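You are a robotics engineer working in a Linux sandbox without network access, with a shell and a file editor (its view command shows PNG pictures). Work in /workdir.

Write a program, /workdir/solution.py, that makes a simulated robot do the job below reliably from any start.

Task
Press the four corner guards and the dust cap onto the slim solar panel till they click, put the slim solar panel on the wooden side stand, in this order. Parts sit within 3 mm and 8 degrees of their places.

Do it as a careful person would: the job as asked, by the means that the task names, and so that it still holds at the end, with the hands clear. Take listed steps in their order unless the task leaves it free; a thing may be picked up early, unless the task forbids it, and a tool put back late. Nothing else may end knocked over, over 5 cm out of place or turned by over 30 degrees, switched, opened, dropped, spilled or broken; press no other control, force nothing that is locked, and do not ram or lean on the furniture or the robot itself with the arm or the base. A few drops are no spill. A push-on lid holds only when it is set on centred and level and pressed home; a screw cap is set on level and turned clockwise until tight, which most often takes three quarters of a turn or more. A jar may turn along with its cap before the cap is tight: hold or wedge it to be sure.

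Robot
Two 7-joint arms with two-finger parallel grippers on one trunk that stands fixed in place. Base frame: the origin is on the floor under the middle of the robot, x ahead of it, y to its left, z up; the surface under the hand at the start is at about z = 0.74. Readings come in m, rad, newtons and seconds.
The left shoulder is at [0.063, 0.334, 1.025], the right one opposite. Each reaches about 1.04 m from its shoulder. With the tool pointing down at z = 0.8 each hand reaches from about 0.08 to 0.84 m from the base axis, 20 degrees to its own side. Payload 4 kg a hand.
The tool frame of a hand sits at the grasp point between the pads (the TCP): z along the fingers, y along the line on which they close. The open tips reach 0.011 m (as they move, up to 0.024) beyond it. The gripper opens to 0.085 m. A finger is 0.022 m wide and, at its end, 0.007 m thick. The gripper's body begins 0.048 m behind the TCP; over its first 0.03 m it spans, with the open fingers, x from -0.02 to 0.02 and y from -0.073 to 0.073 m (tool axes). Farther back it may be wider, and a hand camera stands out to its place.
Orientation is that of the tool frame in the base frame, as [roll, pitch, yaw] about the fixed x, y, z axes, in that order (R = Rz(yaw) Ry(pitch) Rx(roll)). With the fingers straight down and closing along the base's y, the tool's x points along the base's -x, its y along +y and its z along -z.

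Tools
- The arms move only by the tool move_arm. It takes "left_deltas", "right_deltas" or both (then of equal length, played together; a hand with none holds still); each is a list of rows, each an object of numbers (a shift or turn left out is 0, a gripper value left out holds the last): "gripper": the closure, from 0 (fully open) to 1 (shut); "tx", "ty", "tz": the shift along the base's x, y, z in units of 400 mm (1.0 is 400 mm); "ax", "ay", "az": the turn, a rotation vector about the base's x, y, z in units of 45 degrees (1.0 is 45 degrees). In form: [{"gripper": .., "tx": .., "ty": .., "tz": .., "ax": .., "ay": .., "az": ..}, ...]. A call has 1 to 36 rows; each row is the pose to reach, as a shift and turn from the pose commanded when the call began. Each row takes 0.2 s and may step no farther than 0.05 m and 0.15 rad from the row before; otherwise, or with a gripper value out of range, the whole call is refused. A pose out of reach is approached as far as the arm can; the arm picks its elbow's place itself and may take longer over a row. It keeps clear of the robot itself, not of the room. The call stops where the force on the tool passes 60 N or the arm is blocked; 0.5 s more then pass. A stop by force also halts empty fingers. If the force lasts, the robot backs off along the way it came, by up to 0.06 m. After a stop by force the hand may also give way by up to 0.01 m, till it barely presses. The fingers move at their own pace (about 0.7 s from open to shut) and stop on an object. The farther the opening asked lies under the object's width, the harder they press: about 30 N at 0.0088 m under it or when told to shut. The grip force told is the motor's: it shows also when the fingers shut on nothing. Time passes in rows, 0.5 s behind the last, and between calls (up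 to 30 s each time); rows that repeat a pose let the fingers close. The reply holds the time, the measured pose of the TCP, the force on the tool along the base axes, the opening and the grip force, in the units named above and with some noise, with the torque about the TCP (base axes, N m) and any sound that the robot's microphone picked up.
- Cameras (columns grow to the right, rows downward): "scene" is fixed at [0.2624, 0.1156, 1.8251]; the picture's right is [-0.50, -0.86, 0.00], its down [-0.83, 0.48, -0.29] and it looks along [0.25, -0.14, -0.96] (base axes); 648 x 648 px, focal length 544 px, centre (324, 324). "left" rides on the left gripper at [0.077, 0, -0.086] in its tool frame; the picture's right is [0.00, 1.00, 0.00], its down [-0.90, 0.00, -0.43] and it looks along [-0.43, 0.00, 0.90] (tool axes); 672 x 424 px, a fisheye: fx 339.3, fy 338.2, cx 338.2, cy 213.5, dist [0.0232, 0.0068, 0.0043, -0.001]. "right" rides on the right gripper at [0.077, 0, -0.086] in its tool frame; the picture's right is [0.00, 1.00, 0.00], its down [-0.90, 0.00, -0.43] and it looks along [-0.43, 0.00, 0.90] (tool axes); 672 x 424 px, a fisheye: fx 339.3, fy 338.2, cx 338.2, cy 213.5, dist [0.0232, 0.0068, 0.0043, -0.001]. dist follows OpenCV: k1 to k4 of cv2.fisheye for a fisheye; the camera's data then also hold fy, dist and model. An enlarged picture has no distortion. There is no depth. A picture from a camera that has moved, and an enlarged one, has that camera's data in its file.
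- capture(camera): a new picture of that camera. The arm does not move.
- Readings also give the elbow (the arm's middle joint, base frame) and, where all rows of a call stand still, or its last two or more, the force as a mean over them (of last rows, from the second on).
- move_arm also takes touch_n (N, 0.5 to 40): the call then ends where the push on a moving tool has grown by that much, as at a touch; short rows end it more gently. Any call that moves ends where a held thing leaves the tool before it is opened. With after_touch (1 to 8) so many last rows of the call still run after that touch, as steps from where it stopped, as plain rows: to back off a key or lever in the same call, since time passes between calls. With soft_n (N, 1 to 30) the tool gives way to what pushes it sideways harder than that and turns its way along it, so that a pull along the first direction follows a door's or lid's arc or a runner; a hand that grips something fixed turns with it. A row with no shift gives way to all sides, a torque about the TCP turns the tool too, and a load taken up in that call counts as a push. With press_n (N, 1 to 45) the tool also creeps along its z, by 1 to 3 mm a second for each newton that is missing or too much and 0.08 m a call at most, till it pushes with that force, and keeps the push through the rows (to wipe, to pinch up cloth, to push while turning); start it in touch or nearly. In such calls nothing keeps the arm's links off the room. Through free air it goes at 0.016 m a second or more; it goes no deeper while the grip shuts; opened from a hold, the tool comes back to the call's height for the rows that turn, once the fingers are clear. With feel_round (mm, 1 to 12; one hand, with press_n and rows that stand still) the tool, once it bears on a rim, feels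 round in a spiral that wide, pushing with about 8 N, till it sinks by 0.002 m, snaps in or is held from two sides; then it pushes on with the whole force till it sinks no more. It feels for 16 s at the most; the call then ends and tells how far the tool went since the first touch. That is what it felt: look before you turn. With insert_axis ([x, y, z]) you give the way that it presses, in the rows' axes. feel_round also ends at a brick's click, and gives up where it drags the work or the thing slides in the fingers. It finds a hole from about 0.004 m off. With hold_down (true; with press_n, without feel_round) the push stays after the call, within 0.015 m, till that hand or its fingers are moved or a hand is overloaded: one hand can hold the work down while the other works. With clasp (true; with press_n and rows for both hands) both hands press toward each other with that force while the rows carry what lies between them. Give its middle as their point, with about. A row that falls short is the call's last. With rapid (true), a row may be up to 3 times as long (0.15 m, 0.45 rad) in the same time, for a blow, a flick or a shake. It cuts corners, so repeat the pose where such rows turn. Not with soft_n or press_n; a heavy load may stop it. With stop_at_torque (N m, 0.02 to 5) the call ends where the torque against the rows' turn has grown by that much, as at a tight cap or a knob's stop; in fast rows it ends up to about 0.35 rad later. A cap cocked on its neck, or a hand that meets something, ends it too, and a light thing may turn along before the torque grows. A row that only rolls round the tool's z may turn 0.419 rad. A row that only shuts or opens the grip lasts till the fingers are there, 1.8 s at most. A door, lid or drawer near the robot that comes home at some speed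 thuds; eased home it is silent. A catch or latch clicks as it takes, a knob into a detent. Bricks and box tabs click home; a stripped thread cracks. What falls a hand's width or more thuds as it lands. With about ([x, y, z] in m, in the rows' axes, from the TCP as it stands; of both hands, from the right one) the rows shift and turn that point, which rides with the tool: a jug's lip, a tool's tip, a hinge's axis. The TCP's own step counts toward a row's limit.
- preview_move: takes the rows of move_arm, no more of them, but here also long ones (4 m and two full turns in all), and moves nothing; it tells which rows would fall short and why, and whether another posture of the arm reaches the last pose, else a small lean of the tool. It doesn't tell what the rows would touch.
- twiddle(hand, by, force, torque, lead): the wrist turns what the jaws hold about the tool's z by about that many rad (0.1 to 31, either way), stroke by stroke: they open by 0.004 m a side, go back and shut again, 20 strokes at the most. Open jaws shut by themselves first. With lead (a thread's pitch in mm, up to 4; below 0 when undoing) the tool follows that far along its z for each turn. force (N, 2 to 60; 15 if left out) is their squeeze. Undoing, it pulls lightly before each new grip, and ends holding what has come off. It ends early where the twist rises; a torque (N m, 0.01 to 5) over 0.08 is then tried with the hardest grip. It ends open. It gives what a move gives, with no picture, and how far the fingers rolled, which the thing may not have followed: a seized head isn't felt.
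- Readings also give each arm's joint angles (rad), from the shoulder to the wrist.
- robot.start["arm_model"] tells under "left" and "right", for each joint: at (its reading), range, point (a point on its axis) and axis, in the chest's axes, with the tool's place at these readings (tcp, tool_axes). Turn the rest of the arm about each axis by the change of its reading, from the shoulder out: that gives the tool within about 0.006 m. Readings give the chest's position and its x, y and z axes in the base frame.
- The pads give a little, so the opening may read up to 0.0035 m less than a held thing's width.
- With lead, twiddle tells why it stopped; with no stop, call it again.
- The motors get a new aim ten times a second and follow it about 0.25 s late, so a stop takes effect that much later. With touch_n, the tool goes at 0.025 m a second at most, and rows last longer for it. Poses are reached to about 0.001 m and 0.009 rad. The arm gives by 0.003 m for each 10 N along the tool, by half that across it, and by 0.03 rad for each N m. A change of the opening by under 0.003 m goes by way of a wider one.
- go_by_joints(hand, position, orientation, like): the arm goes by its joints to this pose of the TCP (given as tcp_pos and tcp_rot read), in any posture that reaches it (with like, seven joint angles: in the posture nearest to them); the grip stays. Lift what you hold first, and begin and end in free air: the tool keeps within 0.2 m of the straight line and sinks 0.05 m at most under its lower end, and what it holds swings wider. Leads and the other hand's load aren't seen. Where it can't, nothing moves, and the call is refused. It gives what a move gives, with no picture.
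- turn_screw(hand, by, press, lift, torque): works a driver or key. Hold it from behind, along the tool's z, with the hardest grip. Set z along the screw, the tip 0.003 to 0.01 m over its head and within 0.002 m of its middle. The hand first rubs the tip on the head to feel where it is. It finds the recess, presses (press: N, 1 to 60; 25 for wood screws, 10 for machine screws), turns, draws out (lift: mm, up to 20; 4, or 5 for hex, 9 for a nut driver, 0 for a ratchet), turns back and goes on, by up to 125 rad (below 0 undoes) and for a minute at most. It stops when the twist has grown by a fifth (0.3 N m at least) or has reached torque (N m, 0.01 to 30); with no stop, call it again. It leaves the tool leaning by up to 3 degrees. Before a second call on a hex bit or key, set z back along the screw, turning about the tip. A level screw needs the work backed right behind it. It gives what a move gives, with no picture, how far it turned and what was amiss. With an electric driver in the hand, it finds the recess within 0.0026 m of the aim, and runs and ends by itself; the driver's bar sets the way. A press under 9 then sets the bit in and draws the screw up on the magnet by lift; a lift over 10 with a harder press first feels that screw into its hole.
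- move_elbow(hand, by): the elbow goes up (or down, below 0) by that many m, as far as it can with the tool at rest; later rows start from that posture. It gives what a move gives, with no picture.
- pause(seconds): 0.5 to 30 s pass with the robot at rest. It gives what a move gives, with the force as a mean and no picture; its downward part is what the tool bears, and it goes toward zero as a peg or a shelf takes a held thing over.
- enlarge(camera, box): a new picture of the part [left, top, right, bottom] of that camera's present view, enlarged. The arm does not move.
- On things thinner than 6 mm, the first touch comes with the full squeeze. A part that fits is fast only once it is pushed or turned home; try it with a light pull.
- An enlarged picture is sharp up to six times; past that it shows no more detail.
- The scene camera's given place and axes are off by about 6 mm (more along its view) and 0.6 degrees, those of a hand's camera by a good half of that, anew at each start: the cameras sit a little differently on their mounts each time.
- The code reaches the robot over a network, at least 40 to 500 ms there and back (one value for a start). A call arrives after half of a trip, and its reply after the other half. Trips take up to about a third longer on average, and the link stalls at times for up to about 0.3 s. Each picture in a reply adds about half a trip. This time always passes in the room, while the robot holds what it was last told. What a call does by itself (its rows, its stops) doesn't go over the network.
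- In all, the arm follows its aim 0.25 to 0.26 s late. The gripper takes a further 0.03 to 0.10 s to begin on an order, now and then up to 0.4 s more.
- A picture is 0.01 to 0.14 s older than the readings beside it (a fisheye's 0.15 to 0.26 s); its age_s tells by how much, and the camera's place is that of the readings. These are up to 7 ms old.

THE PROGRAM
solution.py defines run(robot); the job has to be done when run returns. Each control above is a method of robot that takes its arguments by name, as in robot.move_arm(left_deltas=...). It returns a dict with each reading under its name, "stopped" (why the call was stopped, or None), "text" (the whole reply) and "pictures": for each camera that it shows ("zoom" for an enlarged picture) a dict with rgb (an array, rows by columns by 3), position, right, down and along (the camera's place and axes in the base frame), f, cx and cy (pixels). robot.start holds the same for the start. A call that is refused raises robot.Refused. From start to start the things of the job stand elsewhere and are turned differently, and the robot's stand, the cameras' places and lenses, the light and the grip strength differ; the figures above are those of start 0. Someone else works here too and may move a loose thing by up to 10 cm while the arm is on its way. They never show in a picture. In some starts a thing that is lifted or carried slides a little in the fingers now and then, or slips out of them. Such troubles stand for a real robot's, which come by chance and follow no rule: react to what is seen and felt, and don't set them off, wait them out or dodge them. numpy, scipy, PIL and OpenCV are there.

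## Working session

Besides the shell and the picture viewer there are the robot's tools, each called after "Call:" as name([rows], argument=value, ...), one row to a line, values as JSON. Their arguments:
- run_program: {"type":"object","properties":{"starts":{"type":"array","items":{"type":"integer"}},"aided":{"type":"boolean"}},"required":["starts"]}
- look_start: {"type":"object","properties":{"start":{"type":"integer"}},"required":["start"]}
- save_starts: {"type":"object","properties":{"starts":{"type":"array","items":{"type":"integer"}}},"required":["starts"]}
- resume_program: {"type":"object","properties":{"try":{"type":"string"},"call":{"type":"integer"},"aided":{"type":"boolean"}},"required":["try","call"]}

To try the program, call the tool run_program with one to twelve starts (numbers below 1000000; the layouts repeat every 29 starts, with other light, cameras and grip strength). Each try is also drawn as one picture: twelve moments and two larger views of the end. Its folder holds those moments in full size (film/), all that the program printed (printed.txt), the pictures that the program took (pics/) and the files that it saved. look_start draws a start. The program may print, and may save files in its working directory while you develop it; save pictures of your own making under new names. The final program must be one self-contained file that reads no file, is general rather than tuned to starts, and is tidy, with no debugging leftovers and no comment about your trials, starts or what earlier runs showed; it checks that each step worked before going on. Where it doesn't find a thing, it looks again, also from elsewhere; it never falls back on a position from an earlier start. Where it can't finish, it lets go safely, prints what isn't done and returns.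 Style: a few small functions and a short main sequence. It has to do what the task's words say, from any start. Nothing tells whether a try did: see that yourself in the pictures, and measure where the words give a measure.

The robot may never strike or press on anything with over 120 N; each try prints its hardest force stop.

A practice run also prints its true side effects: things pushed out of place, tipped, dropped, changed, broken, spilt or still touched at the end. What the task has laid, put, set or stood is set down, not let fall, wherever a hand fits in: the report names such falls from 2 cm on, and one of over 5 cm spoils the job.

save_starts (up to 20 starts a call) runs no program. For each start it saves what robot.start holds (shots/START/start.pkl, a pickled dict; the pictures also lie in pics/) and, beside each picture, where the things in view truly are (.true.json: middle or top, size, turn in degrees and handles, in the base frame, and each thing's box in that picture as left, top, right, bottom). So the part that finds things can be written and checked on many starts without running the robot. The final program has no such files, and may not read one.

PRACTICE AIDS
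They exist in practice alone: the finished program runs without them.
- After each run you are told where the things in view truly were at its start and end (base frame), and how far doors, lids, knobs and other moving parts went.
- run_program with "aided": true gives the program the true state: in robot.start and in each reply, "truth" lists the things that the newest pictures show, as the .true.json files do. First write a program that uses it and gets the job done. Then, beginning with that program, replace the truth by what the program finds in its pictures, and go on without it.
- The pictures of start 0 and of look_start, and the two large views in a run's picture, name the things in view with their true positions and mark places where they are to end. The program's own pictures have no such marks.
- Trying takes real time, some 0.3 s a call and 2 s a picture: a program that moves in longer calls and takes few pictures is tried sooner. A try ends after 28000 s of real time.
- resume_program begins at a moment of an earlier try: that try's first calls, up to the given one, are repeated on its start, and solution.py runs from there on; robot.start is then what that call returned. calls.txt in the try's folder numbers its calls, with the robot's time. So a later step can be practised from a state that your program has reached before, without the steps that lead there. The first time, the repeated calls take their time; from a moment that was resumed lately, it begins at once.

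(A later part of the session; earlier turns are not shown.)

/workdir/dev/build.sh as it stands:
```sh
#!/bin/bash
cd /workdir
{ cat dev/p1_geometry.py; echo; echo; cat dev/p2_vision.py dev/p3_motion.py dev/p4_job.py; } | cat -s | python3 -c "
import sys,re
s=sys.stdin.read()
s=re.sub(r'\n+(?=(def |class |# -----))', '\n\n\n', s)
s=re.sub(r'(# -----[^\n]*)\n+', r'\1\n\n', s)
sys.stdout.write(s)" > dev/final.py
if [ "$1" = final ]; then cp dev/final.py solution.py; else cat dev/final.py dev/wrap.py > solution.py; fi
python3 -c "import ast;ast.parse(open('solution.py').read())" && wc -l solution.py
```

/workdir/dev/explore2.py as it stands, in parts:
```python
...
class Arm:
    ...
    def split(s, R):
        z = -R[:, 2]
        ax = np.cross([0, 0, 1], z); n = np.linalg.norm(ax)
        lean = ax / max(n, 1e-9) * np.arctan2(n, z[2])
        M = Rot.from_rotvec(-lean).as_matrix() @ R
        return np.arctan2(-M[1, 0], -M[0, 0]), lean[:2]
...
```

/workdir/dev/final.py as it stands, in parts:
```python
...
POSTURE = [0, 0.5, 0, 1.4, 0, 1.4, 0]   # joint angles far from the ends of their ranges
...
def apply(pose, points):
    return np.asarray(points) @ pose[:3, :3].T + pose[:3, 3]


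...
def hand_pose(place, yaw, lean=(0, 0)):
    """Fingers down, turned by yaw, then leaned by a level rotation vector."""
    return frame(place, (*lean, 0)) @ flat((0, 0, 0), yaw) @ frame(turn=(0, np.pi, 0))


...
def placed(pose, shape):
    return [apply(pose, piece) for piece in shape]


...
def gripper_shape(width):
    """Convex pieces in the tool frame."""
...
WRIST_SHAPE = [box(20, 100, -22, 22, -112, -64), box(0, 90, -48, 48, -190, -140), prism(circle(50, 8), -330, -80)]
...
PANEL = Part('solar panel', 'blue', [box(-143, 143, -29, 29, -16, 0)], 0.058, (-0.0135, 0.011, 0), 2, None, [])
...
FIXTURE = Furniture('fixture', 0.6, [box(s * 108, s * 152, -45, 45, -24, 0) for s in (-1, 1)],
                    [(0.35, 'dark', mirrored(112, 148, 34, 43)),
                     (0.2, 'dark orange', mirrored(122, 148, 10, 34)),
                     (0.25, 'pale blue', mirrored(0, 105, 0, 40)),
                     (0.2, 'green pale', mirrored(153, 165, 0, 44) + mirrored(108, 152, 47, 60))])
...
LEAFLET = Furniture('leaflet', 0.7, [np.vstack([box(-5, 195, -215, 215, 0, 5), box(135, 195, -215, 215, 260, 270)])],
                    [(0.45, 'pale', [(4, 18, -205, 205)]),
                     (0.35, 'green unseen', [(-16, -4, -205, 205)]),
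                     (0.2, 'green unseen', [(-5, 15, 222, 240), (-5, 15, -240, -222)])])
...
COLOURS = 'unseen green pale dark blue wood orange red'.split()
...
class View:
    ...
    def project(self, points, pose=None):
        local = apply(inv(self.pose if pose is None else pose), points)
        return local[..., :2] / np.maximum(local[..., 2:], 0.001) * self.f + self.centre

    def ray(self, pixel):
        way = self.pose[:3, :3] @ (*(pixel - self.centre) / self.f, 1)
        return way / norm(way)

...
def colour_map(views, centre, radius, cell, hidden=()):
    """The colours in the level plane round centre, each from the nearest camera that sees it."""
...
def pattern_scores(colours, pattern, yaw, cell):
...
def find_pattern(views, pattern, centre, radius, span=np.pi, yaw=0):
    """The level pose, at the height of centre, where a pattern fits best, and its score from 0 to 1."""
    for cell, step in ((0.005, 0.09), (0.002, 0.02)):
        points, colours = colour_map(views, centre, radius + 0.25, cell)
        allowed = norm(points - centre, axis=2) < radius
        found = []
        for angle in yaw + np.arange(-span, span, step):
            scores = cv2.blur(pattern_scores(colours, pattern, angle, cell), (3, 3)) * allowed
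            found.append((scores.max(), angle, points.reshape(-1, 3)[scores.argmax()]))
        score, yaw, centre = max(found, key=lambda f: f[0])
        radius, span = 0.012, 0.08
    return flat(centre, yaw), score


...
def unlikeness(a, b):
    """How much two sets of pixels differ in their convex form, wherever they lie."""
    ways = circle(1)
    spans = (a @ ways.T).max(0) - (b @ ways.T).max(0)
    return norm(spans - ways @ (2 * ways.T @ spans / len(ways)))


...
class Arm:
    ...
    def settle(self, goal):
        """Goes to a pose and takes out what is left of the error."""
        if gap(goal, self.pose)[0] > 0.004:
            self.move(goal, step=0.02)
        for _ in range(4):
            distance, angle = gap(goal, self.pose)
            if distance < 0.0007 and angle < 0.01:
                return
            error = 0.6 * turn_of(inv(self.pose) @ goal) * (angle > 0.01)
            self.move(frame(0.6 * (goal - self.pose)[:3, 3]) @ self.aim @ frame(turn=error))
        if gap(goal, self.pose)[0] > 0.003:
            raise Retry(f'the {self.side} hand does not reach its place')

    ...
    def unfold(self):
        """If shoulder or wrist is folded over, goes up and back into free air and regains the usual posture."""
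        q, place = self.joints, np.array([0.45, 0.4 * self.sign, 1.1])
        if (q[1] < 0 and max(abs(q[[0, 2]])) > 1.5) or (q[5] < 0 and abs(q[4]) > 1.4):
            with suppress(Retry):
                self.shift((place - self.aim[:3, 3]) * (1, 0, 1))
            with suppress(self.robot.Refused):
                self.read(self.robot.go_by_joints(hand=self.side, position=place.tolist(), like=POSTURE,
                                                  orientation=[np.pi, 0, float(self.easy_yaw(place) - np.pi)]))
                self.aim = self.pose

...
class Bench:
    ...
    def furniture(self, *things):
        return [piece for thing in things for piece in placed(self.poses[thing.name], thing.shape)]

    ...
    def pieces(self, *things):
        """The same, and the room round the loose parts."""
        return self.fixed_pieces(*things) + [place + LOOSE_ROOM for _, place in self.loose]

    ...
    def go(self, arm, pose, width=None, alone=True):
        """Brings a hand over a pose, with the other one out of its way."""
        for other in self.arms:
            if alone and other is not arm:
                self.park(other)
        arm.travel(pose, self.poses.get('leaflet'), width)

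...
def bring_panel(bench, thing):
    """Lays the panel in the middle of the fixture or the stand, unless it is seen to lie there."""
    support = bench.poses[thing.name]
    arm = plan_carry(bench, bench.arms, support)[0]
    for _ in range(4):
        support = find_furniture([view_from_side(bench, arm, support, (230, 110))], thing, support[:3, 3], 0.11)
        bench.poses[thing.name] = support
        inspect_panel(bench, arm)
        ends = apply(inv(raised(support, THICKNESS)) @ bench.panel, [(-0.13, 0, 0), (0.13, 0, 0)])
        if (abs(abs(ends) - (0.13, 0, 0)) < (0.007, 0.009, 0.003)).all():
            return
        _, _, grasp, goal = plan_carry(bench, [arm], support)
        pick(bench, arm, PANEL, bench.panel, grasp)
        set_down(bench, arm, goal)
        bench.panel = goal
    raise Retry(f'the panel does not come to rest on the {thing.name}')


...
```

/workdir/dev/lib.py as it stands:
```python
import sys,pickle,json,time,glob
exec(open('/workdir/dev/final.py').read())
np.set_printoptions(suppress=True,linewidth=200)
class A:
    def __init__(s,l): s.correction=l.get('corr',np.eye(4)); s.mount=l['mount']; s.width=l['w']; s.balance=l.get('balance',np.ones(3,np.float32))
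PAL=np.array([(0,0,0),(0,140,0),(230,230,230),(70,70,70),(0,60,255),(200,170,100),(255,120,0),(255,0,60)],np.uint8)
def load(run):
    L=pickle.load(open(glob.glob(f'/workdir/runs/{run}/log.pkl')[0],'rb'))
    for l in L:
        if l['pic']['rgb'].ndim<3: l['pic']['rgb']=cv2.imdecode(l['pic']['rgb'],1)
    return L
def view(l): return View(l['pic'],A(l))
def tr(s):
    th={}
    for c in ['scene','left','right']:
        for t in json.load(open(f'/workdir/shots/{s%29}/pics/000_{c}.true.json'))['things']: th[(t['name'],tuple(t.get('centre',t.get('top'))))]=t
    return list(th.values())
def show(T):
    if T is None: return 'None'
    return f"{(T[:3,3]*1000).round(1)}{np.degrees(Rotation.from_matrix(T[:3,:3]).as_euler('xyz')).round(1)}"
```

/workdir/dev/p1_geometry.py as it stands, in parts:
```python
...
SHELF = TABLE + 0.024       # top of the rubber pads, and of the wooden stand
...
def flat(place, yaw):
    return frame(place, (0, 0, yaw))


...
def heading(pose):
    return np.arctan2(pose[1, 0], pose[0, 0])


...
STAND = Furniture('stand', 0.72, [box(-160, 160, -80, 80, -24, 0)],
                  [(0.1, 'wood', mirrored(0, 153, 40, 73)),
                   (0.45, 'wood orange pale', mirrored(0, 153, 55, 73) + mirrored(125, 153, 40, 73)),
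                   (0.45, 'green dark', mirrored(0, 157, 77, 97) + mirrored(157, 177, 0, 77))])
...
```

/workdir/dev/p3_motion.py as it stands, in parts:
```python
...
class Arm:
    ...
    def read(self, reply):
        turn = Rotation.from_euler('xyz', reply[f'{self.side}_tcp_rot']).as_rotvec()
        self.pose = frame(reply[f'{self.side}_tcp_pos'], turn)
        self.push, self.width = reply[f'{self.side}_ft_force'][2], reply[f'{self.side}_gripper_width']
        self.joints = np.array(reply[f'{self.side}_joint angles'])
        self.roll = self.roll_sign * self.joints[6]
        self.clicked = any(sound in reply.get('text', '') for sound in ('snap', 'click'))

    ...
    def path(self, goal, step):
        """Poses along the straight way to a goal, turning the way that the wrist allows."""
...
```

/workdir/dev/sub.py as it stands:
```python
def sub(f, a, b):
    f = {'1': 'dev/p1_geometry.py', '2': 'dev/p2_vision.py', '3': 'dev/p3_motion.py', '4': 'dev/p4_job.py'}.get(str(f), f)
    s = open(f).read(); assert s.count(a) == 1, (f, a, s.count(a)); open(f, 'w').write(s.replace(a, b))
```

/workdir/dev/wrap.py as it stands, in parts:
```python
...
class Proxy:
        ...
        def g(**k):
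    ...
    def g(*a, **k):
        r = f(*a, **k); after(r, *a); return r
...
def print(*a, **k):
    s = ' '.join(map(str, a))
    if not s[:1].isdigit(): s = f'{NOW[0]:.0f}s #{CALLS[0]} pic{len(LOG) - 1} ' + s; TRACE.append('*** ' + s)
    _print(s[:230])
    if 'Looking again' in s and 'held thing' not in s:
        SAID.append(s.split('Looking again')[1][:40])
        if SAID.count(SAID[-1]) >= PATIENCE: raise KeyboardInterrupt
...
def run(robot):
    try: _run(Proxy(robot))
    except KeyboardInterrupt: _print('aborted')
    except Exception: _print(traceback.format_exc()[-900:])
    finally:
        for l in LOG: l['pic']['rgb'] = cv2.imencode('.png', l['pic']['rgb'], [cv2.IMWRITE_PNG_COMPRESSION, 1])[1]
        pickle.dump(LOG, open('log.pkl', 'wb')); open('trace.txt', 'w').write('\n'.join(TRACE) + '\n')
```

```bash
cd /workdir; cat > dev/t_stand.py <<'E'
exec(open('dev/lib.py').read())
import os
from multiprocessing import Pool
def fp2(views, pattern, centre, radius, span=np.pi, yaw=0, fine=0.002):
    for cell, step in ((0.005, 0.09), (fine, 0.02)):
        points, colours = colour_map(views, centre, radius + 0.25, cell)
        allowed = norm(points - centre, axis=2) < radius
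        found = []
        for angle in yaw + np.arange(-span, span, step):
            scores = cv2.blur(pattern_scores(colours, pattern, angle, cell), (3, 3)) * allowed
            found.append((scores.max(), angle, points[scores >= 0.98 * scores.max()].mean(0)))
        score, yaw, centre = max(found, key=lambda f: f[0])
        radius, span = 0.012, 0.08
    return flat(centre, yaw), score
def one(run):
    L=load(run); n=int(run.split('start')[1]); out=[]
    true=[t for t in tr(n) if 'stand' in t['name']][0]; c=np.array(true.get('top',true.get('centre')))
    for i,l in enumerate(L):
        if 'bring_panel' in l['tag'] and l['pic']['f']<400 and abs(l['pose'][1,3]-c[1])<0.08:
            v=view(l); g=c+(0.0033,-0.0041,0); g[2]=SHELF
            a=find_pattern([v],STAND.pattern,g,0.11,np.pi/2); b=fp2([v],STAND.pattern,g,0.11,np.pi/2)
            out.append((run,i,l['side'],((a[0][:2,3]-c[:2])*1000).round(1),((b[0][:2,3]-c[:2])*1000).round(1),round(np.degrees(heading(b[0])),1),round(b[1],2)))
    return out
runs=[os.path.basename(p) for p in sorted(glob.glob('runs/029*')+glob.glob('runs/032*'))]
with Pool(4) as p:
    R=sum(p.map(one,runs),[])
for r in R: print(*r)
print(np.std([r[3] for r in R],0),np.std([r[4] for r in R],0),np.mean([r[4] for r in R],0))
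E
timeout 550 python3 dev/t_stand.py 2>&1 | tail -50
```

```text
029_start69 36 right [-0.7 -0.1] [-0.2 -1.1] -90.0 0.99
029_start69 38 right [ 0.3 -1.1] [-0.2 -0.1] -90.0 0.99
029_start70 48 right [0.3 2.9] [0.3 1.9] -90.0 1.0
029_start70 50 right [0.3 0.9] [0.3 0.3] -90.0 0.99
029_start71 38 right [-0.7 -0.1] [ 0.3 -1.1] -90.0 0.99
029_start71 40 right [0.3 0.9] [-0.2 -0.1] -90.0 0.99
029_start72 29 right [-0.7 -0.1] [ 0.  -1.1] -90.0 0.99
029_start72 31 right [0.3 0.9] [-0.7 -0.1] -90.0 0.99
029_start73 38 right [0.3 0.9] [ 0.3 -0.1] -90.0 0.99
029_start73 40 right [0.3 0.9] [0.3 0.3] -90.0 0.98
029_start74 38 right [0.3 0.9] [ 0.5 -0.4] -90.0 1.0
029_start74 40 right [0.3 0.9] [0.6 1.2] -90.0 0.99
029_start75 30 right [0.3 0.9] [-0.7  0.7] -90.0 0.99
029_start75 32 right [0.3 0.9] [-0.4 -0.1] -90.0 0.99
029_start78 35 right [0.3 0.9] [0.1 0.2] -90.0 0.99
029_start78 37 right [0.3 0.9] [ 0.3 -0.1] -90.0 0.99
029_start80 29 left [0.3 0.9] [-0.  -0.1] -90.0 0.99
029_start80 31 left [0.3 0.9] [-0.  -0.1] -90.0 0.99
029_start81 28 right [0.3 0.9] [0.3 0.7] -90.0 0.99
029_start81 30 right [0.3 0.9] [0.1 0.9] -90.0 0.99
032_start500 34 right [ 0.3 -1.1] [-0.2 -0.1] -90.0 0.99
032_start500 36 right [0.3 0.9] [0.3 0.7] -90.0 0.99
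032_start512 36 right [0.3 0.9] [-0.  -0.1] -90.0 1.0
032_start512 38 right [0.3 0.9] [-0.2  0.9] -90.0 0.99
032_start79 30 right [1.3 0.9] [0.8 0.3] -90.0 0.99
032_start79 32 right [0.3 0.9] [ 0.8 -0.1] -90.0 0.99
032_start82 27 right [ 0.3 -0.1] [ 0.6 -0.4] -90.0 0.99
032_start82 29 right [0.3 0.9] [ 0.8 -0.1] -90.0 0.99
032_start83 29 right [0.3 0.9] [-0.2  0.9] -90.0 0.99
032_start83 31 right [0.3 0.9] [-0.2  0.9] -90.0 0.99
032_start84 29 right [0.3 0.9] [0.  0.7] -90.0 0.99
032_start84 31 right [0.3 0.9] [0.1 0.9] -90.0 0.99
032_start85 28 right [0.3 0.9] [0.8 0.9] -90.0 1.0
032_start85 30 right [0.3 0.9] [0.8 0.9] -90.0 0.99
032_start86 30 right [ 1.3 -0.1] [ 1.  -1.1] -90.0 0.99
032_start86 32 right [ 0.3 -0.1] [ 0.8 -0.6] -90.0 0.99
032_start87 37 right [ 0.3 -1.1] [ 0.6 -0.3] -90.0 1.0
032_start87 39 right [0.3 0.9] [ 0. -0.] -90.0 0.99
032_start88 50 right [0.3 0.9] [0.1 0.9] -90.0 0.99
032_start88 52 right [0.3 0.9] [-0.  -0.1] -90.0 0.99
032_start89 27 right [ 0.3 -0.1] [0.6 0.1] -90.0 1.0
032_start89 29 right [0.3 0.9] [ 0.3 -0.1] -90.0 0.99
032_start90 36 right [0.3 0.9] [-0.1  0.4] -90.0 0.99
032_start90 38 right [0.3 0.9] [-0.2  0.9] -90.0 0.99
[0.33633292 0.67840053] [0.40688166 0.65780046] [0.18863636 0.18409091]
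```

```bash
cd /workdir; python3 - <<'E'
exec(open('dev/sub.py').read())
sub(2, """            found.append((scores.max(), angle, points.reshape(-1, 3)[scores.argmax()]))
        score, yaw, centre = max(found, key=lambda f: f[0])
        radius, span = 0.012, 0.08
    return flat(centre, yaw), score
""", """            found.append((scores.max(), angle, scores))
        score, yaw, scores = max(found, key=lambda f: f[0])
        centre, radius, span = points.reshape(-1, 3)[scores.argmax()], 0.012, 0.08
    return flat(points[scores >= 0.98 * score].mean(0), yaw), score
""")
sub(4, """    for _ in range(4):
        support = find_furniture""", """    for attempt in range(4):
        support = find_furniture""")
sub(4, """        if (abs(abs(ends) - (0.13, 0, 0)) < (0.007, 0.009, 0.003)).all():
            return
""", """        borne = (abs(abs(ends) - (0.13, 0, 0)) < (0.007, 0.009, 0.003)).all()
        centred = norm(ends.mean(0)[:2]) < 0.0025
        if borne and (centred or attempt > 1 or thing is FIXTURE):
            return
""")
E
dev/build.sh; python3 -m pyflakes dev/final.py 2>&1 | head; awk 'length>120' dev/final.py | wc -l; awk 'length>125' dev/final.py | wc -l
```

```text
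1175 solution.py
python3.13: No module named pyflakes
10
0
```

Call:
run_program(starts=[91,92,93,94,95,96,97,98,99,100,101,102])

```text
start 91: the program ran to its end; ended at 303 s after 200 calls; force stops 0; side effects: none; picture: runs/033_start91/film.png
truly, at the start (base frame, m): corner guard middle [0.481, 0.184, 0.754], turned 88.0 degrees; corner guard middle [0.41, 0.243, 0.754], turned 138.0 degrees; corner guard middle [0.475, -0.093, 0.754], turned 106.0 degrees; corner guard middle [0.482, 0.113, 0.754], turned 6.0 degrees; dust cap middle [0.485, 0.03, 0.748], turned 168.0 degrees; slim solar panel middle [0.608, 0.048, 0.777], turned -90.0 degrees; wooden side stand top [0.568, -0.297, 0.764], turned -90.0 degrees; black plug middle [0.704, 0.594, 0.746], turned -90.0 degrees; spring plunger middle [0.518, -0.547, 0.773], turned -90.0 degrees; spring plunger middle [0.468, -0.547, 0.773], turned -90.0 degrees; leaflet middle [0.84, 0.014, 0.873], turned -105.0 degrees
truly, at the end (base frame, m): corner guard middle [0.586, -0.167, 0.784], turned 0.0 degrees; corner guard middle [0.551, -0.167, 0.784], turned 90.0 degrees; corner guard middle [0.587, -0.425, 0.784], turned -90.0 degrees; corner guard middle [0.552, -0.425, 0.784], turned -180.0 degrees; dust cap middle [0.569, -0.384, 0.791], turned 167.0 degrees; slim solar panel middle [0.569, -0.296, 0.777], turned -90.0 degrees; wooden side stand top [0.568, -0.297, 0.764], turned -90.0 degrees; spring plunger middle [0.468, -0.547, 0.773], turned -90.0 degrees; spring plunger middle [0.518, -0.547, 0.773], turned -90.0 degrees; spring plunger middle [0.568, -0.547, 0.773], turned -90.0 degrees; plunger holder middle [0.568, -0.547, 0.748], turned -90.0 degrees; spring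 plunger middle [0.618, -0.547, 0.773], turned -90.0 degrees; spring plunger middle [0.668, -0.547, 0.773], turned -90.0 degrees; union nut middle [0.453, -0.696, 0.747], turned 90.0 degrees
297s #197 pic30 Done: all five parts have clicked in, and the panel lies on the stand.

start 92: the program ran to its end; ended at 378 s after 238 calls; force stops 0; side effects: none; picture: runs/033_start92/film.png
truly, at the start (base frame, m): corner guard middle [0.605, 0.234, 0.754], turned -72.0 degrees; corner guard middle [0.403, 0.013, 0.754], turned -58.0 degrees; corner guard middle [0.51, 0.06, 0.754], turned 66.0 degrees; corner guard middle [0.492, -0.073, 0.754], turned 157.0 degrees; dust cap middle [0.719, 0.033, 0.748], turned -167.0 degrees; slim solar panel middle [0.608, -0.002, 0.777], turned -90.0 degrees; wooden side stand top [0.568, -0.347, 0.764], turned -90.0 degrees
truly, at the end (base frame, m): corner guard middle [0.55, -0.22, 0.784], turned 90.0 degrees; corner guard middle [0.586, -0.478, 0.784], turned -90.0 degrees; corner guard middle [0.586, -0.22, 0.784], turned 0.0 degrees; corner guard middle [0.551, -0.478, 0.784], turned -180.0 degrees; dust cap middle [0.568, -0.437, 0.791], turned -107.0 degrees; slim solar panel middle [0.568, -0.349, 0.777], turned -90.0 degrees; wooden side stand top [0.568, -0.347, 0.764], turned -90.0 degrees; spring plunger middle [0.468, -0.597, 0.773], turned -90.0 degrees; spring plunger middle [0.518, -0.597, 0.773], turned -90.0 degrees; spring plunger middle [0.568, -0.597, 0.773], turned -90.0 degrees; plunger holder middle [0.568, -0.597, 0.748], turned -90.0 degrees; spring plunger middle [0.618, -0.597, 0.773], turned -90.0 degrees; spring plunger middle [0.668, -0.597, 0.773], turned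 -90.0 degrees; union nut middle [0.453, -0.746, 0.747], turned 90.0 degrees; black plug middle [0.704, 0.544, 0.746], turned -90.0 degrees
184s #119 pic21 Looking again: the fingers missed the corner guard.
373s #235 pic38 Done: all five parts have clicked in, and the panel lies on the stand.

start 93: the program ran to its end; ended at 358 s after 232 calls; force stops 0; side effects: none; picture: runs/033_start93/film.png
truly, at the start (base frame, m): corner guard middle [0.458, 0.329, 0.754], turned 10.0 degrees; corner guard middle [0.52, 0.153, 0.754], turned -20.0 degrees; corner guard middle [0.646, 0.365, 0.754], turned 147.0 degrees; corner guard middle [0.515, 0.376, 0.754], turned -90.0 degrees; dust cap middle [0.434, 0.014, 0.748], turned 15.0 degrees; slim solar panel middle [0.658, 0.148, 0.777], turned -90.0 degrees; wooden side stand top [0.618, -0.197, 0.764], turned -90.0 degrees
truly, at the end (base frame, m): corner guard middle [0.601, -0.325, 0.784], turned -180.0 degrees; corner guard middle [0.637, -0.325, 0.784], turned -90.0 degrees; corner guard middle [0.638, -0.068, 0.784], turned 0.0 degrees; corner guard middle [0.602, -0.068, 0.784], turned 90.0 degrees; dust cap middle [0.619, -0.284, 0.791], turned 15.0 degrees; slim solar panel middle [0.62, -0.196, 0.777], turned -90.0 degrees; wooden side stand top [0.618, -0.197, 0.764], turned -90.0 degrees; spring plunger middle [0.518, -0.447, 0.773], turned -90.0 degrees; spring plunger middle [0.568, -0.447, 0.773], turned -90.0 degrees; spring plunger middle [0.618, -0.447, 0.773], turned -90.0 degrees; union nut middle [0.503, -0.596, 0.747], turned 90.0 degrees; plunger holder middle [0.618, -0.447, 0.748], turned -90.0 degrees; spring plunger middle [0.668, -0.447, 0.773],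 turned -90.0 degrees; union nut middle [0.511, -0.663, 0.747], turned 90.0 degrees; spring plunger middle [0.718, -0.447, 0.773], turned -90.0 degrees
80s #35 pic12 Looking again: the fingers missed the corner guard.
353s #229 pic37 Done: all five parts have clicked in, and the panel lies on the stand.

start 94: the program ran to its end; ended at 363 s after 235 calls; force stops 0; side effects: none; picture: runs/033_start94/film.png
truly, at the start (base frame, m): corner guard middle [0.533, 0.082, 0.754], turned 167.0 degrees; corner guard middle [0.624, 0.327, 0.754], turned -67.0 degrees; corner guard middle [0.504, -0.161, 0.754], turned 82.0 degrees; corner guard middle [0.451, 0.146, 0.754], turned 9.0 degrees; dust cap middle [0.503, 0.213, 0.748], turned -144.0 degrees; slim solar panel middle [0.658, 0.098, 0.777], turned -90.0 degrees; wooden side stand top [0.618, -0.247, 0.764], turned -90.0 degrees; spring plunger middle [0.518, -0.497, 0.773], turned -90.0 degrees; spring plunger middle [0.568, -0.497, 0.773], turned -90.0 degrees; spring plunger middle [0.618, -0.497, 0.773], turned -90.0 degrees; plunger holder middle [0.618, -0.497, 0.748], turned -90.0 degrees; spring plunger middle [0.668, -0.497, 0.773], turned -90.0 degrees; spring plunger middle [0.718, -0.497, 0.773], turned -90.0 degrees
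truly, at the end (base frame, m): corner guard middle [0.636, -0.377, 0.784], turned -90.0 degrees; corner guard middle [0.637, -0.12, 0.784], turned 0.0 degrees; corner guard middle [0.601, -0.377, 0.784], turned -180.0 degrees; corner guard middle [0.601, -0.12, 0.784], turned 89.0 degrees; dust cap middle [0.618, -0.337, 0.791], turned -167.0 degrees; slim solar panel middle [0.619, -0.249, 0.777], turned -90.0 degrees; wooden side stand top [0.618, -0.247, 0.764], turned -90.0 degrees; spring plunger middle [0.518, -0.497, 0.773], turned -90.0 degrees; spring plunger middle [0.568, -0.497, 0.773], turned -90.0 degrees; spring plunger middle [0.618, -0.497, 0.773], turned -90.0 degrees; plunger holder middle [0.618, -0.497, 0.748], turned -90.0 degrees; union nut middle [0.503, -0.646, 0.747], turned 90.0 degrees; spring plunger middle [0.668, -0.497, 0.773], turned -90.0 degrees; union nut middle [0.511, -0.713, 0.747], turned 90.0 degrees; spring plunger middle [0.718, -0.497, 0.773], turned -90.0 degrees
86s #36 pic12 Looking again: the fingers missed the corner guard.
357s #232 pic37 Done: all five parts have clicked in, and the panel lies on the stand.

start 95: the program ran to its end; ended at 448 s after 230 calls; force stops 0; side effects: none; picture: runs/033_start95/film.png
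truly, at the start (base frame, m): corner guard middle [0.683, 0.251, 0.754], turned -68.0 degrees; corner guard middle [0.457, 0.206, 0.754], turned 18.0 degrees; corner guard middle [0.523, 0.239, 0.754], turned 164.0 degrees; corner guard middle [0.475, 0.1, 0.754], turned 94.0 degrees; dust cap middle [0.472, 0.042, 0.748], turned -75.0 degrees; slim solar panel middle [0.608, -0.002, 0.777], turned -90.0 degrees; wooden side stand top [0.568, -0.347, 0.764], turned -90.0 degrees
truly, at the end (base frame, m): corner guard middle [0.553, -0.219, 0.784], turned 90.0 degrees; corner guard middle [0.552, -0.477, 0.784], turned 180.0 degrees; corner guard middle [0.589, -0.22, 0.784], turned 0.0 degrees; corner guard middle [0.587, -0.477, 0.784], turned -90.0 degrees; dust cap middle [0.57, -0.436, 0.791], turned -76.0 degrees; slim solar panel middle [0.57, -0.348, 0.777], turned -90.0 degrees; wooden side stand top [0.568, -0.347, 0.764], turned -90.0 degrees; spring plunger middle [0.468, -0.597, 0.773], turned -90.0 degrees; spring plunger middle [0.518, -0.597, 0.773], turned -90.0 degrees; spring plunger middle [0.568, -0.597, 0.773], turned -90.0 degrees; plunger holder middle [0.568, -0.597, 0.748], turned -90.0 degrees; spring plunger middle [0.618, -0.597, 0.773], turned -90.0 degrees; spring plunger middle [0.668, -0.597, 0.773], turned -90.0 degrees; black plug middle [0.704, 0.544, 0.746], turned -90.0 degrees; union nut middle [0.453, -0.746, 0.747], turned 90.0 degrees
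99s #39 pic12 Looking again: the fingers missed the corner guard.
441s #227 pic37 Done: all five parts have clicked in, and the panel lies on the stand.

start 96: the program ran to its end; ended at 417 s after 272 calls; force stops 0; side effects: none; picture: runs/033_start96/film.png
truly, at the start (base frame, m): corner guard middle [0.746, 0.262, 0.754], turned -95.0 degrees; corner guard middle [0.414, 0.12, 0.754], turned 12.0 degrees; corner guard middle [0.732, 0.33, 0.754], turned 170.0 degrees; corner guard middle [0.734, 0.214, 0.754], turned -101.0 degrees; dust cap middle [0.459, 0.178, 0.748], turned -54.0 degrees; slim solar panel middle [0.608, 0.048, 0.777], turned -90.0 degrees; wooden side stand top [0.568, -0.297, 0.764], turned -90.0 degrees
truly, at the end (base frame, m): corner guard middle [0.586, -0.168, 0.784], turned 0.0 degrees; corner guard middle [0.55, -0.426, 0.784], turned 180.0 degrees; corner guard middle [0.585, -0.426, 0.784], turned -90.0 degrees; corner guard middle [0.55, -0.168, 0.784], turned 89.0 degrees; dust cap middle [0.568, -0.385, 0.791], turned -54.0 degrees; slim solar panel middle [0.568, -0.297, 0.777], turned -90.0 degrees; wooden side stand top [0.568, -0.297, 0.764], turned -90.0 degrees; spring plunger middle [0.468, -0.547, 0.773], turned -90.0 degrees; spring plunger middle [0.518, -0.547, 0.773], turned -90.0 degrees; spring plunger middle [0.568, -0.547, 0.773], turned -90.0 degrees; plunger holder middle [0.568, -0.547, 0.748], turned -90.0 degrees; spring plunger middle [0.618, -0.547, 0.773], turned -90.0 degrees; spring plunger middle [0.668, -0.547, 0.773], turned -90.0 degrees; union nut middle [0.453, -0.696, 0.747], turned 90.0 degrees
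81s #37 pic12 Looking again: the left arm stopped short: stopped in row 13 (left hand): the held thing left the tool; the commanded pose is now the measured one.
412s #269 pic39 Done: all five parts have clicked in, and the panel lies on the stand.

start 97: the program ran to its end; ended at 517 s after 293 calls; force stops 0; side effects: none; picture: runs/033_start97/film.png
truly, at the start (base frame, m): corner guard middle [0.729, 0.298, 0.754], turned 118.0 degrees; corner guard middle [0.456, 0.245, 0.754], turned 136.0 degrees; corner guard middle [0.488, 0.11, 0.754], turned -75.0 degrees; corner guard middle [0.428, -0.157, 0.754], turned -18.0 degrees; dust cap middle [0.463, -0.095, 0.748], turned 102.0 degrees; slim solar panel middle [0.608, 0.048, 0.777], turned -90.0 degrees; wooden side stand top [0.568, -0.297, 0.764], turned -90.0 degrees; leaflet middle [0.834, 0.034, 0.873], turned -106.0 degrees
truly, at the end (base frame, m): corner guard middle [0.55, -0.424, 0.784], turned 180.0 degrees; corner guard middle [0.55, -0.167, 0.784], turned 90.0 degrees; corner guard middle [0.586, -0.167, 0.784], turned 0.0 degrees; corner guard middle [0.586, -0.424, 0.784], turned -90.0 degrees; dust cap middle [0.568, -0.383, 0.791], turned 101.0 degrees; slim solar panel middle [0.568, -0.295, 0.777], turned -90.0 degrees; wooden side stand top [0.568, -0.297, 0.764], turned -90.0 degrees; spring plunger middle [0.468, -0.547, 0.773], turned -90.0 degrees; spring plunger middle [0.518, -0.547, 0.773], turned -90.0 degrees; spring plunger middle [0.568, -0.547, 0.773], turned -90.0 degrees; plunger holder middle [0.568, -0.547, 0.748], turned -90.0 degrees; spring plunger middle [0.618, -0.547, 0.773], turned -90.0 degrees; spring plunger middle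 [0.668, -0.547, 0.773], turned -90.0 degrees; union nut middle [0.453, -0.696, 0.747], turned 90.0 degrees
97s #42 pic13 Looking again: the left arm stopped short: stopped in row 1 (left hand): the held thing left the tool; the commanded pose is now the measured one.
195s #82 go_by_joints left [-0.234, 0.201, -0.066, 1.459, 0.014, 1.48, 0.002] None
341s #191 pic31 Looking again: the fingers missed the corner guard.
510s #290 pic47 Done: all five parts have clicked in, and the panel lies on the stand.

start 98: the program ran to its end; ended at 371 s after 232 calls; force stops 0; side effects: none; picture: runs/033_start98/film.png
truly, at the start (base frame, m): corner guard middle [0.423, 0.297, 0.754], turned 62.0 degrees; corner guard middle [0.36, 0.081, 0.754], turned 160.0 degrees; corner guard middle [0.555, 0.332, 0.754], turned -73.0 degrees; corner guard middle [0.677, 0.236, 0.754], turned -87.0 degrees; dust cap middle [0.42, 0.06, 0.748], turned 80.0 degrees; slim solar panel middle [0.606, 0.046, 0.757], turned 120.0 degrees; wooden side stand top [0.518, -0.247, 0.764], turned -90.0 degrees
truly, at the end (base frame, m): corner guard middle [0.502, -0.118, 0.784], turned 90.0 degrees; corner guard middle [0.501, -0.376, 0.784], turned 180.0 degrees; corner guard middle [0.537, -0.118, 0.784], turned 0.0 degrees; corner guard middle [0.536, -0.376, 0.784], turned -90.0 degrees; dust cap middle [0.519, -0.159, 0.791], turned 81.0 degrees; slim solar panel middle [0.519, -0.247, 0.777], turned 90.0 degrees; wooden side stand top [0.518, -0.247, 0.764], turned -90.0 degrees; spring plunger middle [0.418, -0.497, 0.773], turned -90.0 degrees; spring plunger middle [0.468, -0.497, 0.773], turned -90.0 degrees; spring plunger middle [0.518, -0.497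, 0.773], turned -90.0 degrees; spring plunger middle [0.568, -0.497, 0.773], turned -90.0 degrees; plunger holder middle [0.518, -0.497, 0.748], turned -90.0 degrees; spring plunger middle [0.618, -0.497, 0.773], turned -90.0 degrees; union nut middle [0.403, -0.646, 0.747], turned 90.0 degrees; union nut middle [0.411, -0.713, 0.747], turned 90.0 degrees
364s #229 pic32 Done: all five parts have clicked in, and the panel lies on the stand.

start 99: the program ran to its end; ended at 333 s after 217 calls; force stops 0; side effects: none; picture: runs/033_start99/film.png
truly, at the start (base frame, m): corner guard middle [0.652, 0.054, 0.754], turned 74.0 degrees; corner guard middle [0.69, 0.24, 0.754], turned -91.0 degrees; corner guard middle [0.37, -0.247, 0.754], turned -146.0 degrees; corner guard middle [0.338, -0.15, 0.754], turned -174.0 degrees; dust cap middle [0.408, -0.081, 0.748], turned 44.0 degrees; slim solar panel middle [0.479, 0.184, 0.753], turned -131.0 degrees; wooden side stand top [0.518, -0.347, 0.764], turned -90.0 degrees; leaflet middle [0.854, -0.095, 0.873], turned -91.0 degrees
truly, at the end (base frame, m): corner guard middle [0.537, -0.218, 0.784], turned 0.0 degrees; corner guard middle [0.502, -0.218, 0.784], turned 90.0 degrees; corner guard middle [0.536, -0.476, 0.784], turned -90.0 degrees; corner guard middle [0.5, -0.476, 0.784], turned 180.0 degrees; dust cap middle [0.518, -0.435, 0.791], turned 44.0 degrees; slim solar panel middle [0.519, -0.347, 0.777], turned -90.0 degrees; wooden side stand top [0.518, -0.347, 0.764], turned -90.0 degrees; spring plunger middle [0.418, -0.597, 0.773], turned -90.0 degrees; spring plunger middle [0.468, -0.597, 0.773], turned -90.0 degrees; spring plunger middle [0.518,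 -0.597, 0.773], turned -90.0 degrees; spring plunger middle [0.568, -0.597, 0.773], turned -90.0 degrees; plunger holder middle [0.518, -0.597, 0.748], turned -90.0 degrees; spring plunger middle [0.618, -0.597, 0.773], turned -90.0 degrees; black plug middle [0.654, 0.544, 0.746], turned -90.0 degrees; union nut middle [0.403, -0.746, 0.747], turned 90.0 degrees
328s #214 pic32 Done: all five parts have clicked in, and the panel lies on the stand.

start 100: the program ran to its end; ended at 432 s after 248 calls; force stops 0; side effects: none; picture: runs/033_start100/film.png
truly, at the start (base frame, m): corner guard middle [0.788, 0.294, 0.754], turned -176.0 degrees; corner guard middle [0.64, 0.213, 0.754], turned 168.0 degrees; corner guard middle [0.742, 0.033, 0.754], turned -121.0 degrees; corner guard middle [0.483, -0.196, 0.754], turned -70.0 degrees; dust cap middle [0.467, 0.025, 0.748], turned 64.0 degrees; slim solar panel middle [0.464, 0.211, 0.753], turned 78.0 degrees; wooden side stand top [0.618, -0.347, 0.764], turned -90.0 degrees
truly, at the end (base frame, m): corner guard middle [0.637, -0.475, 0.784], turned -90.0 degrees; corner guard middle [0.636, -0.218, 0.784], turned 0.0 degrees; corner guard middle [0.601, -0.218, 0.784], turned 90.0 degrees; corner guard middle [0.601, -0.475, 0.784], turned -180.0 degrees; dust cap middle [0.618, -0.258, 0.791], turned 63.0 degrees; slim solar panel middle [0.619, -0.346, 0.777], turned 90.0 degrees; wooden side stand top [0.618, -0.347, 0.764], turned -90.0 degrees; spring plunger middle [0.518, -0.597, 0.773], turned -90.0 degrees; spring plunger middle [0.568, -0.597, 0.773], turned -90.0 degrees; spring plunger middle [0.618, -0.597, 0.773], turned -90.0 degrees; plunger holder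 middle [0.618, -0.597, 0.748], turned -90.0 degrees; spring plunger middle [0.668, -0.597, 0.773], turned -90.0 degrees
425s #245 pic34 Done: all five parts have clicked in, and the panel lies on the stand.

start 101: the program ran to its end; ended at 529 s after 306 calls; force stops 0; side effects: none; picture: runs/033_start101/film.png
truly, at the start (base frame, m): corner guard middle [0.465, 0.241, 0.754], turned 105.0 degrees; corner guard middle [0.683, 0.278, 0.754], turned -172.0 degrees; corner guard middle [0.592, 0.265, 0.754], turned -95.0 degrees; corner guard middle [0.474, 0.016, 0.754], turned -130.0 degrees; dust cap middle [0.459, -0.092, 0.748], turned 85.0 degrees; slim solar panel middle [0.656, 0.01, 0.757], turned 116.0 degrees; wooden side stand top [0.568, -0.297, 0.764], turned -90.0 degrees
truly, at the end (base frame, m): corner guard middle [0.55, -0.168, 0.784], turned 90.0 degrees; corner guard middle [0.549, -0.426, 0.784], turned 180.0 degrees; corner guard middle [0.586, -0.168, 0.784], turned 0.0 degrees; corner guard middle [0.585, -0.426, 0.784], turned -90.0 degrees; dust cap middle [0.568, -0.209, 0.791], turned 86.0 degrees; slim solar panel middle [0.568, -0.297, 0.777], turned 90.0 degrees; wooden side stand top [0.568, -0.297, 0.764], turned -90.0 degrees; spring plunger middle [0.468, -0.547, 0.773], turned -90.0 degrees; spring plunger middle [0.518, -0.547, 0.773], turned -90.0 degrees; spring plunger middle [0.568, -0.547, 0.773], turned -90.0 degrees; plunger holder middle [0.568, -0.547, 0.748], turned -90.0 degrees; spring plunger middle [0.618, -0.547, 0.773], turned -90.0 degrees; spring plunger middle [0.668, -0.547, 0.773], turned -90.0 degrees; union nut middle [0.453, -0.696, 0.747], turned 90.0 degrees
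12s #5 go_by_joints left [-0.26, 0.202, -0.101, 1.457, 0.021, 1.482, -0.028] None
120s #54 pic14 Looking again: the fingers missed the corner guard.
254s #138 pic27 Looking again: the left arm stopped short: stopped in row 7 (left hand): the held thing left the tool; the commanded pose is now the measured one.
524s #303 pic50 Done: all five parts have clicked in, and the panel lies on the stand.

start 102: the program ran to its end; ended at 352 s after 215 calls; force stops 0; side effects: none; picture: runs/033_start102/film.png
truly, at the start (base frame, m): corner guard middle [0.74, 0.244, 0.754], turned 1.0 degrees; corner guard middle [0.539, 0.242, 0.754], turned -118.0 degrees; corner guard middle [0.432, 0.076, 0.754], turned 174.0 degrees; corner guard middle [0.54, -0.057, 0.754], turned 118.0 degrees; dust cap middle [0.549, 0.15, 0.748], turned -24.0 degrees; slim solar panel middle [0.658, 0.048, 0.777], turned -90.0 degrees; wooden side stand top [0.618, -0.297, 0.764], turned -90.0 degrees
truly, at the end (base frame, m): corner guard middle [0.6, -0.169, 0.784], turned 90.0 degrees; corner guard middle [0.636, -0.169, 0.784], turned 0.0 degrees; corner guard middle [0.636, -0.427, 0.784], turned -90.0 degrees; corner guard middle [0.6, -0.427, 0.784], turned 180.0 degrees; dust cap middle [0.618, -0.386, 0.791], turned -23.0 degrees; slim solar panel middle [0.618, -0.298, 0.777], turned -90.0 degrees; wooden side stand top [0.618, -0.297, 0.764], turned -90.0 degrees; spring plunger middle [0.518, -0.547, 0.773], turned -90.0 degrees; spring plunger middle [0.568, -0.547, 0.773], turned -90.0 degrees; spring plunger middle [0.618, -0.547, 0.773], turned -90.0 degrees; plunger holder middle [0.618, -0.547, 0.748], turned -90.0 degrees; spring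 plunger middle [0.668, -0.547, 0.773], turned -90.0 degrees; union nut middle [0.503, -0.696, 0.747], turned 90.0 degrees; spring plunger middle [0.718, -0.547, 0.773], turned -90.0 degrees
160s #93 pic18 Looking again: the fingers missed the corner guard.
346s #212 pic37 Done: all five parts have clicked in, and the panel lies on the stand.
```

```bash
cd /workdir; awk 'length>120 {print FILENAME": "FNR": "$0}' dev/p[1-4]_*.py; python3 - <<'E'
import ast,re,collections
src=open('dev/final.py').read(); t=ast.parse(src)
names=collections.Counter(re.findall(r'[A-Za-z_]\w*',src))
defs=set()
for n in ast.walk(t):
    if isinstance(n,(ast.FunctionDef,ast.ClassDef)): defs.add(n.name)
    if isinstance(n,ast.Name) and isinstance(n.ctx,ast.Store): defs.add(n.id)
    if isinstance(n,ast.Attribute) and isinstance(n.ctx,ast.Store): defs.add(n.attr)
    if isinstance(n,ast.alias): defs.add(n.asname or n.name)
    if isinstance(n,ast.arg): defs.add(n.arg)
print('used once:',[d for d in defs if names[d]<2])
for n in ast.walk(t):
    if isinstance(n,ast.FunctionDef):
        st={x.id for x in ast.walk(n) if isinstance(x,ast.Name) and isinstance(x.ctx,ast.Store)}|{a.arg for a in n.args.args}
        ld={x.id for x in ast.walk(n) if isinstance(x,ast.Name) and isinstance(x.ctx,ast.Load)}
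        if st-ld-{'_','self'}: print(n.name, st-ld-{'_','self'})
print(sorted(((n.end_lineno-n.lineno+1,n.name) for n in ast.walk(t) if isinstance(n,ast.FunctionDef)),reverse=True)[:8], sum(isinstance(n,ast.FunctionDef) for n in ast.walk(t)))
E
sed -n 17,32p dev/final.py
```

```text
dev/p2_vision.py: 62:         return np.select(list(tests.values()), [COLOURS.index(c) for c in tests], COLOURS.index('pale')).astype(np.uint8)
dev/p2_vision.py: 154:     weight = np.maximum(rise - 0.6 * peak, 0) * (abs(offsets - np.take_along_axis(offsets, best, 1)) < 2.5 * blur) + 1e-9
dev/p2_vision.py: 159:         return ((view.project(apply(panel, points[found]), camera) - pixels[found]) * normal[found]).sum(1) * size[found]
dev/p2_vision.py: 214:     patch = cv2.morphologyEx(patch.astype(np.uint8), cv2.MORPH_CLOSE, cv2.getStructuringElement(cv2.MORPH_ELLIPSE, (13, 13)))
dev/p2_vision.py: 249:     weights = [np.eye(3) - np.outer(*[view.ray(pixels.mean(0))] * 2) for view, pixels in sights] + [np.diag((0, 0, 0.001))]
dev/p2_vision.py: 284:     guesses.sort(key=lambda pose: sum(unlikeness(view.project(apply(pose, hull.points)), pixels) for view, pixels in sights))
dev/p3_motion.py: 121:         shape = gripper_shape(0.085) + WRIST_SHAPE + (placed(inv(self.load[1]), self.load[0].shape) if self.load else [])
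dev/p4_job.py: 20:                 self.go(arm, hand_pose((x + aside[0], (y + aside[1]) * arm.sign, z), yaw * arm.sign), width, alone=False)
dev/p4_job.py: 52:         return self.furniture(*things) + [p for part, seat in self.mounted for p in placed(self.panel @ seat, part.shape)]
dev/p4_job.py: 60:         obstacles = [ConvexHull(piece) for piece in self.pieces(LEAFLET, FIXTURE, STAND) + placed(self.panel, PANEL.shape)]
used once: ['run']
[(28, 'match_edges'), (22, 'mount_next'), (21, 'press'), (20, 'run'), (19, 'survey'), (18, 'panel_edges'), (18, 'bring_panel'), (17, 'move')] 116

MM = 0.001
TABLE = 0.74
SHELF = TABLE + 0.024       # top of the rubber pads, and of the wooden stand
THICKNESS = 0.016           # of the panel; its pose lies in the middle of its upper face
OVER_PARTS = TABLE + 0.04   # the panel passes over all else at this height
OVER_PANEL = TABLE + 0.07   # and so do fingertips and small parts at this one
REACH = 0.718               # from shoulder to wrist
WRIST = 0.31                # from wrist to TCP
POSTURE = [0, 0.5, 0, 1.4, 0, 1.4, 0]   # joint angles far from the ends of their ranges
LEANS = (-0.6, 1.0)         # how far a hand can lean at the table, with its camera down and up
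TOPPLES = 0.62              # a small part that is let go at a greater tilt falls over
ATTEMPTS = 15


class Retry(Exception):
```

```bash
cd /workdir; python3 - <<'E'
exec(open('dev/sub.py').read())
sub(1, "POSTURE = [0, 0.5, 0, 1.4, 0, 1.4, 0]   # joint angles far from the ends of their ranges\n", "")
sub(1, "ATTEMPTS = 15\n", "USUAL_POSTURE = [0, 0.5, 0, 1.4, 0, 1.4, 0]\nATTEMPTS = 15\n")
sub(3, "like=POSTURE,", "like=USUAL_POSTURE,")
sub(2, """        return np.select(list(tests.values()), [COLOURS.index(c) for c in tests], COLOURS.index('pale')).astype(np.uint8)
""", """        numbers = [COLOURS.index(name) for name in tests]
        return np.select(list(tests.values()), numbers, COLOURS.index('pale')).astype(np.uint8)
""")
sub(2, """    weight = np.maximum(rise - 0.6 * peak, 0) * (abs(offsets - np.take_along_axis(offsets, best, 1)) < 2.5 * blur) + 1e-9
""", """    near_peak = abs(offsets - np.take_along_axis(offsets, best, 1)) < 2.5 * blur
    weight = np.maximum(rise - 0.6 * peak, 0) * near_peak + 1e-9
""")
sub(2, """        return ((view.project(apply(panel, points[found]), camera) - pixels[found]) * normal[found]).sum(1) * size[found]
""", """        off = view.project(apply(panel, points[found]), camera) - pixels[found]
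        return (off * normal[found]).sum(1) * size[found]
""")
sub(2, """    patch = cv2.morphologyEx(patch.astype(np.uint8), cv2.MORPH_CLOSE, cv2.getStructuringElement(cv2.MORPH_ELLIPSE, (13, 13)))
""", """    disc = cv2.getStructuringElement(cv2.MORPH_ELLIPSE, (13, 13))
    patch = cv2.morphologyEx(patch.astype(np.uint8), cv2.MORPH_CLOSE, disc)
""")
sub(2, """    weights = [np.eye(3) - np.outer(*[view.ray(pixels.mean(0))] * 2) for view, pixels in sights] + [np.diag((0, 0, 0.001))]
""", """    rays = [view.ray(pixels.mean(0)) for view, pixels in sights]
    weights = [np.eye(3) - np.outer(ray, ray) for ray in rays] + [np.diag((0, 0, 0.001))]
""")
sub(2, """    guesses.sort(key=lambda pose: sum(unlikeness(view.project(apply(pose, hull.points)), pixels) for view, pixels in sights))
""", """    guesses.sort(key=lambda pose: sum(unlikeness(view.project(apply(pose, hull.points)), pixels)
                                      for view, pixels in sights))
""")
sub(3, """        shape = gripper_shape(0.085) + WRIST_SHAPE + (placed(inv(self.load[1]), self.load[0].shape) if self.load else [])
""", """        load = placed(inv(self.load[1]), self.load[0].shape) if self.load else []
        shape = gripper_shape(0.085) + WRIST_SHAPE + load
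""")
sub(4, """                self.go(arm, hand_pose((x + aside[0], (y + aside[1]) * arm.sign, z), yaw * arm.sign), width, alone=False)
""", """                place = x + aside[0], (y + aside[1]) * arm.sign, z
                self.go(arm, hand_pose(place, yaw * arm.sign), width, alone=False)
""")
sub(4, """        return self.furniture(*things) + [p for part, seat in self.mounted for p in placed(self.panel @ seat, part.shape)]
""", """        mounted = [piece for part, seat in self.mounted for piece in placed(self.panel @ seat, part.shape)]
        return self.furniture(*things) + mounted
""")
sub(4, """        obstacles = [ConvexHull(piece) for piece in self.pieces(LEAFLET, FIXTURE, STAND) + placed(self.panel, PANEL.shape)]
""", """        pieces = self.pieces(LEAFLET, FIXTURE, STAND) + placed(self.panel, PANEL.shape)
        obstacles = [ConvexHull(piece) for piece in pieces]
""")
E
dev/build.sh; awk 'length>120' dev/final.py | wc -l; cp dev/final.py dev/good4.py
```

```text
1185 solution.py
0
```

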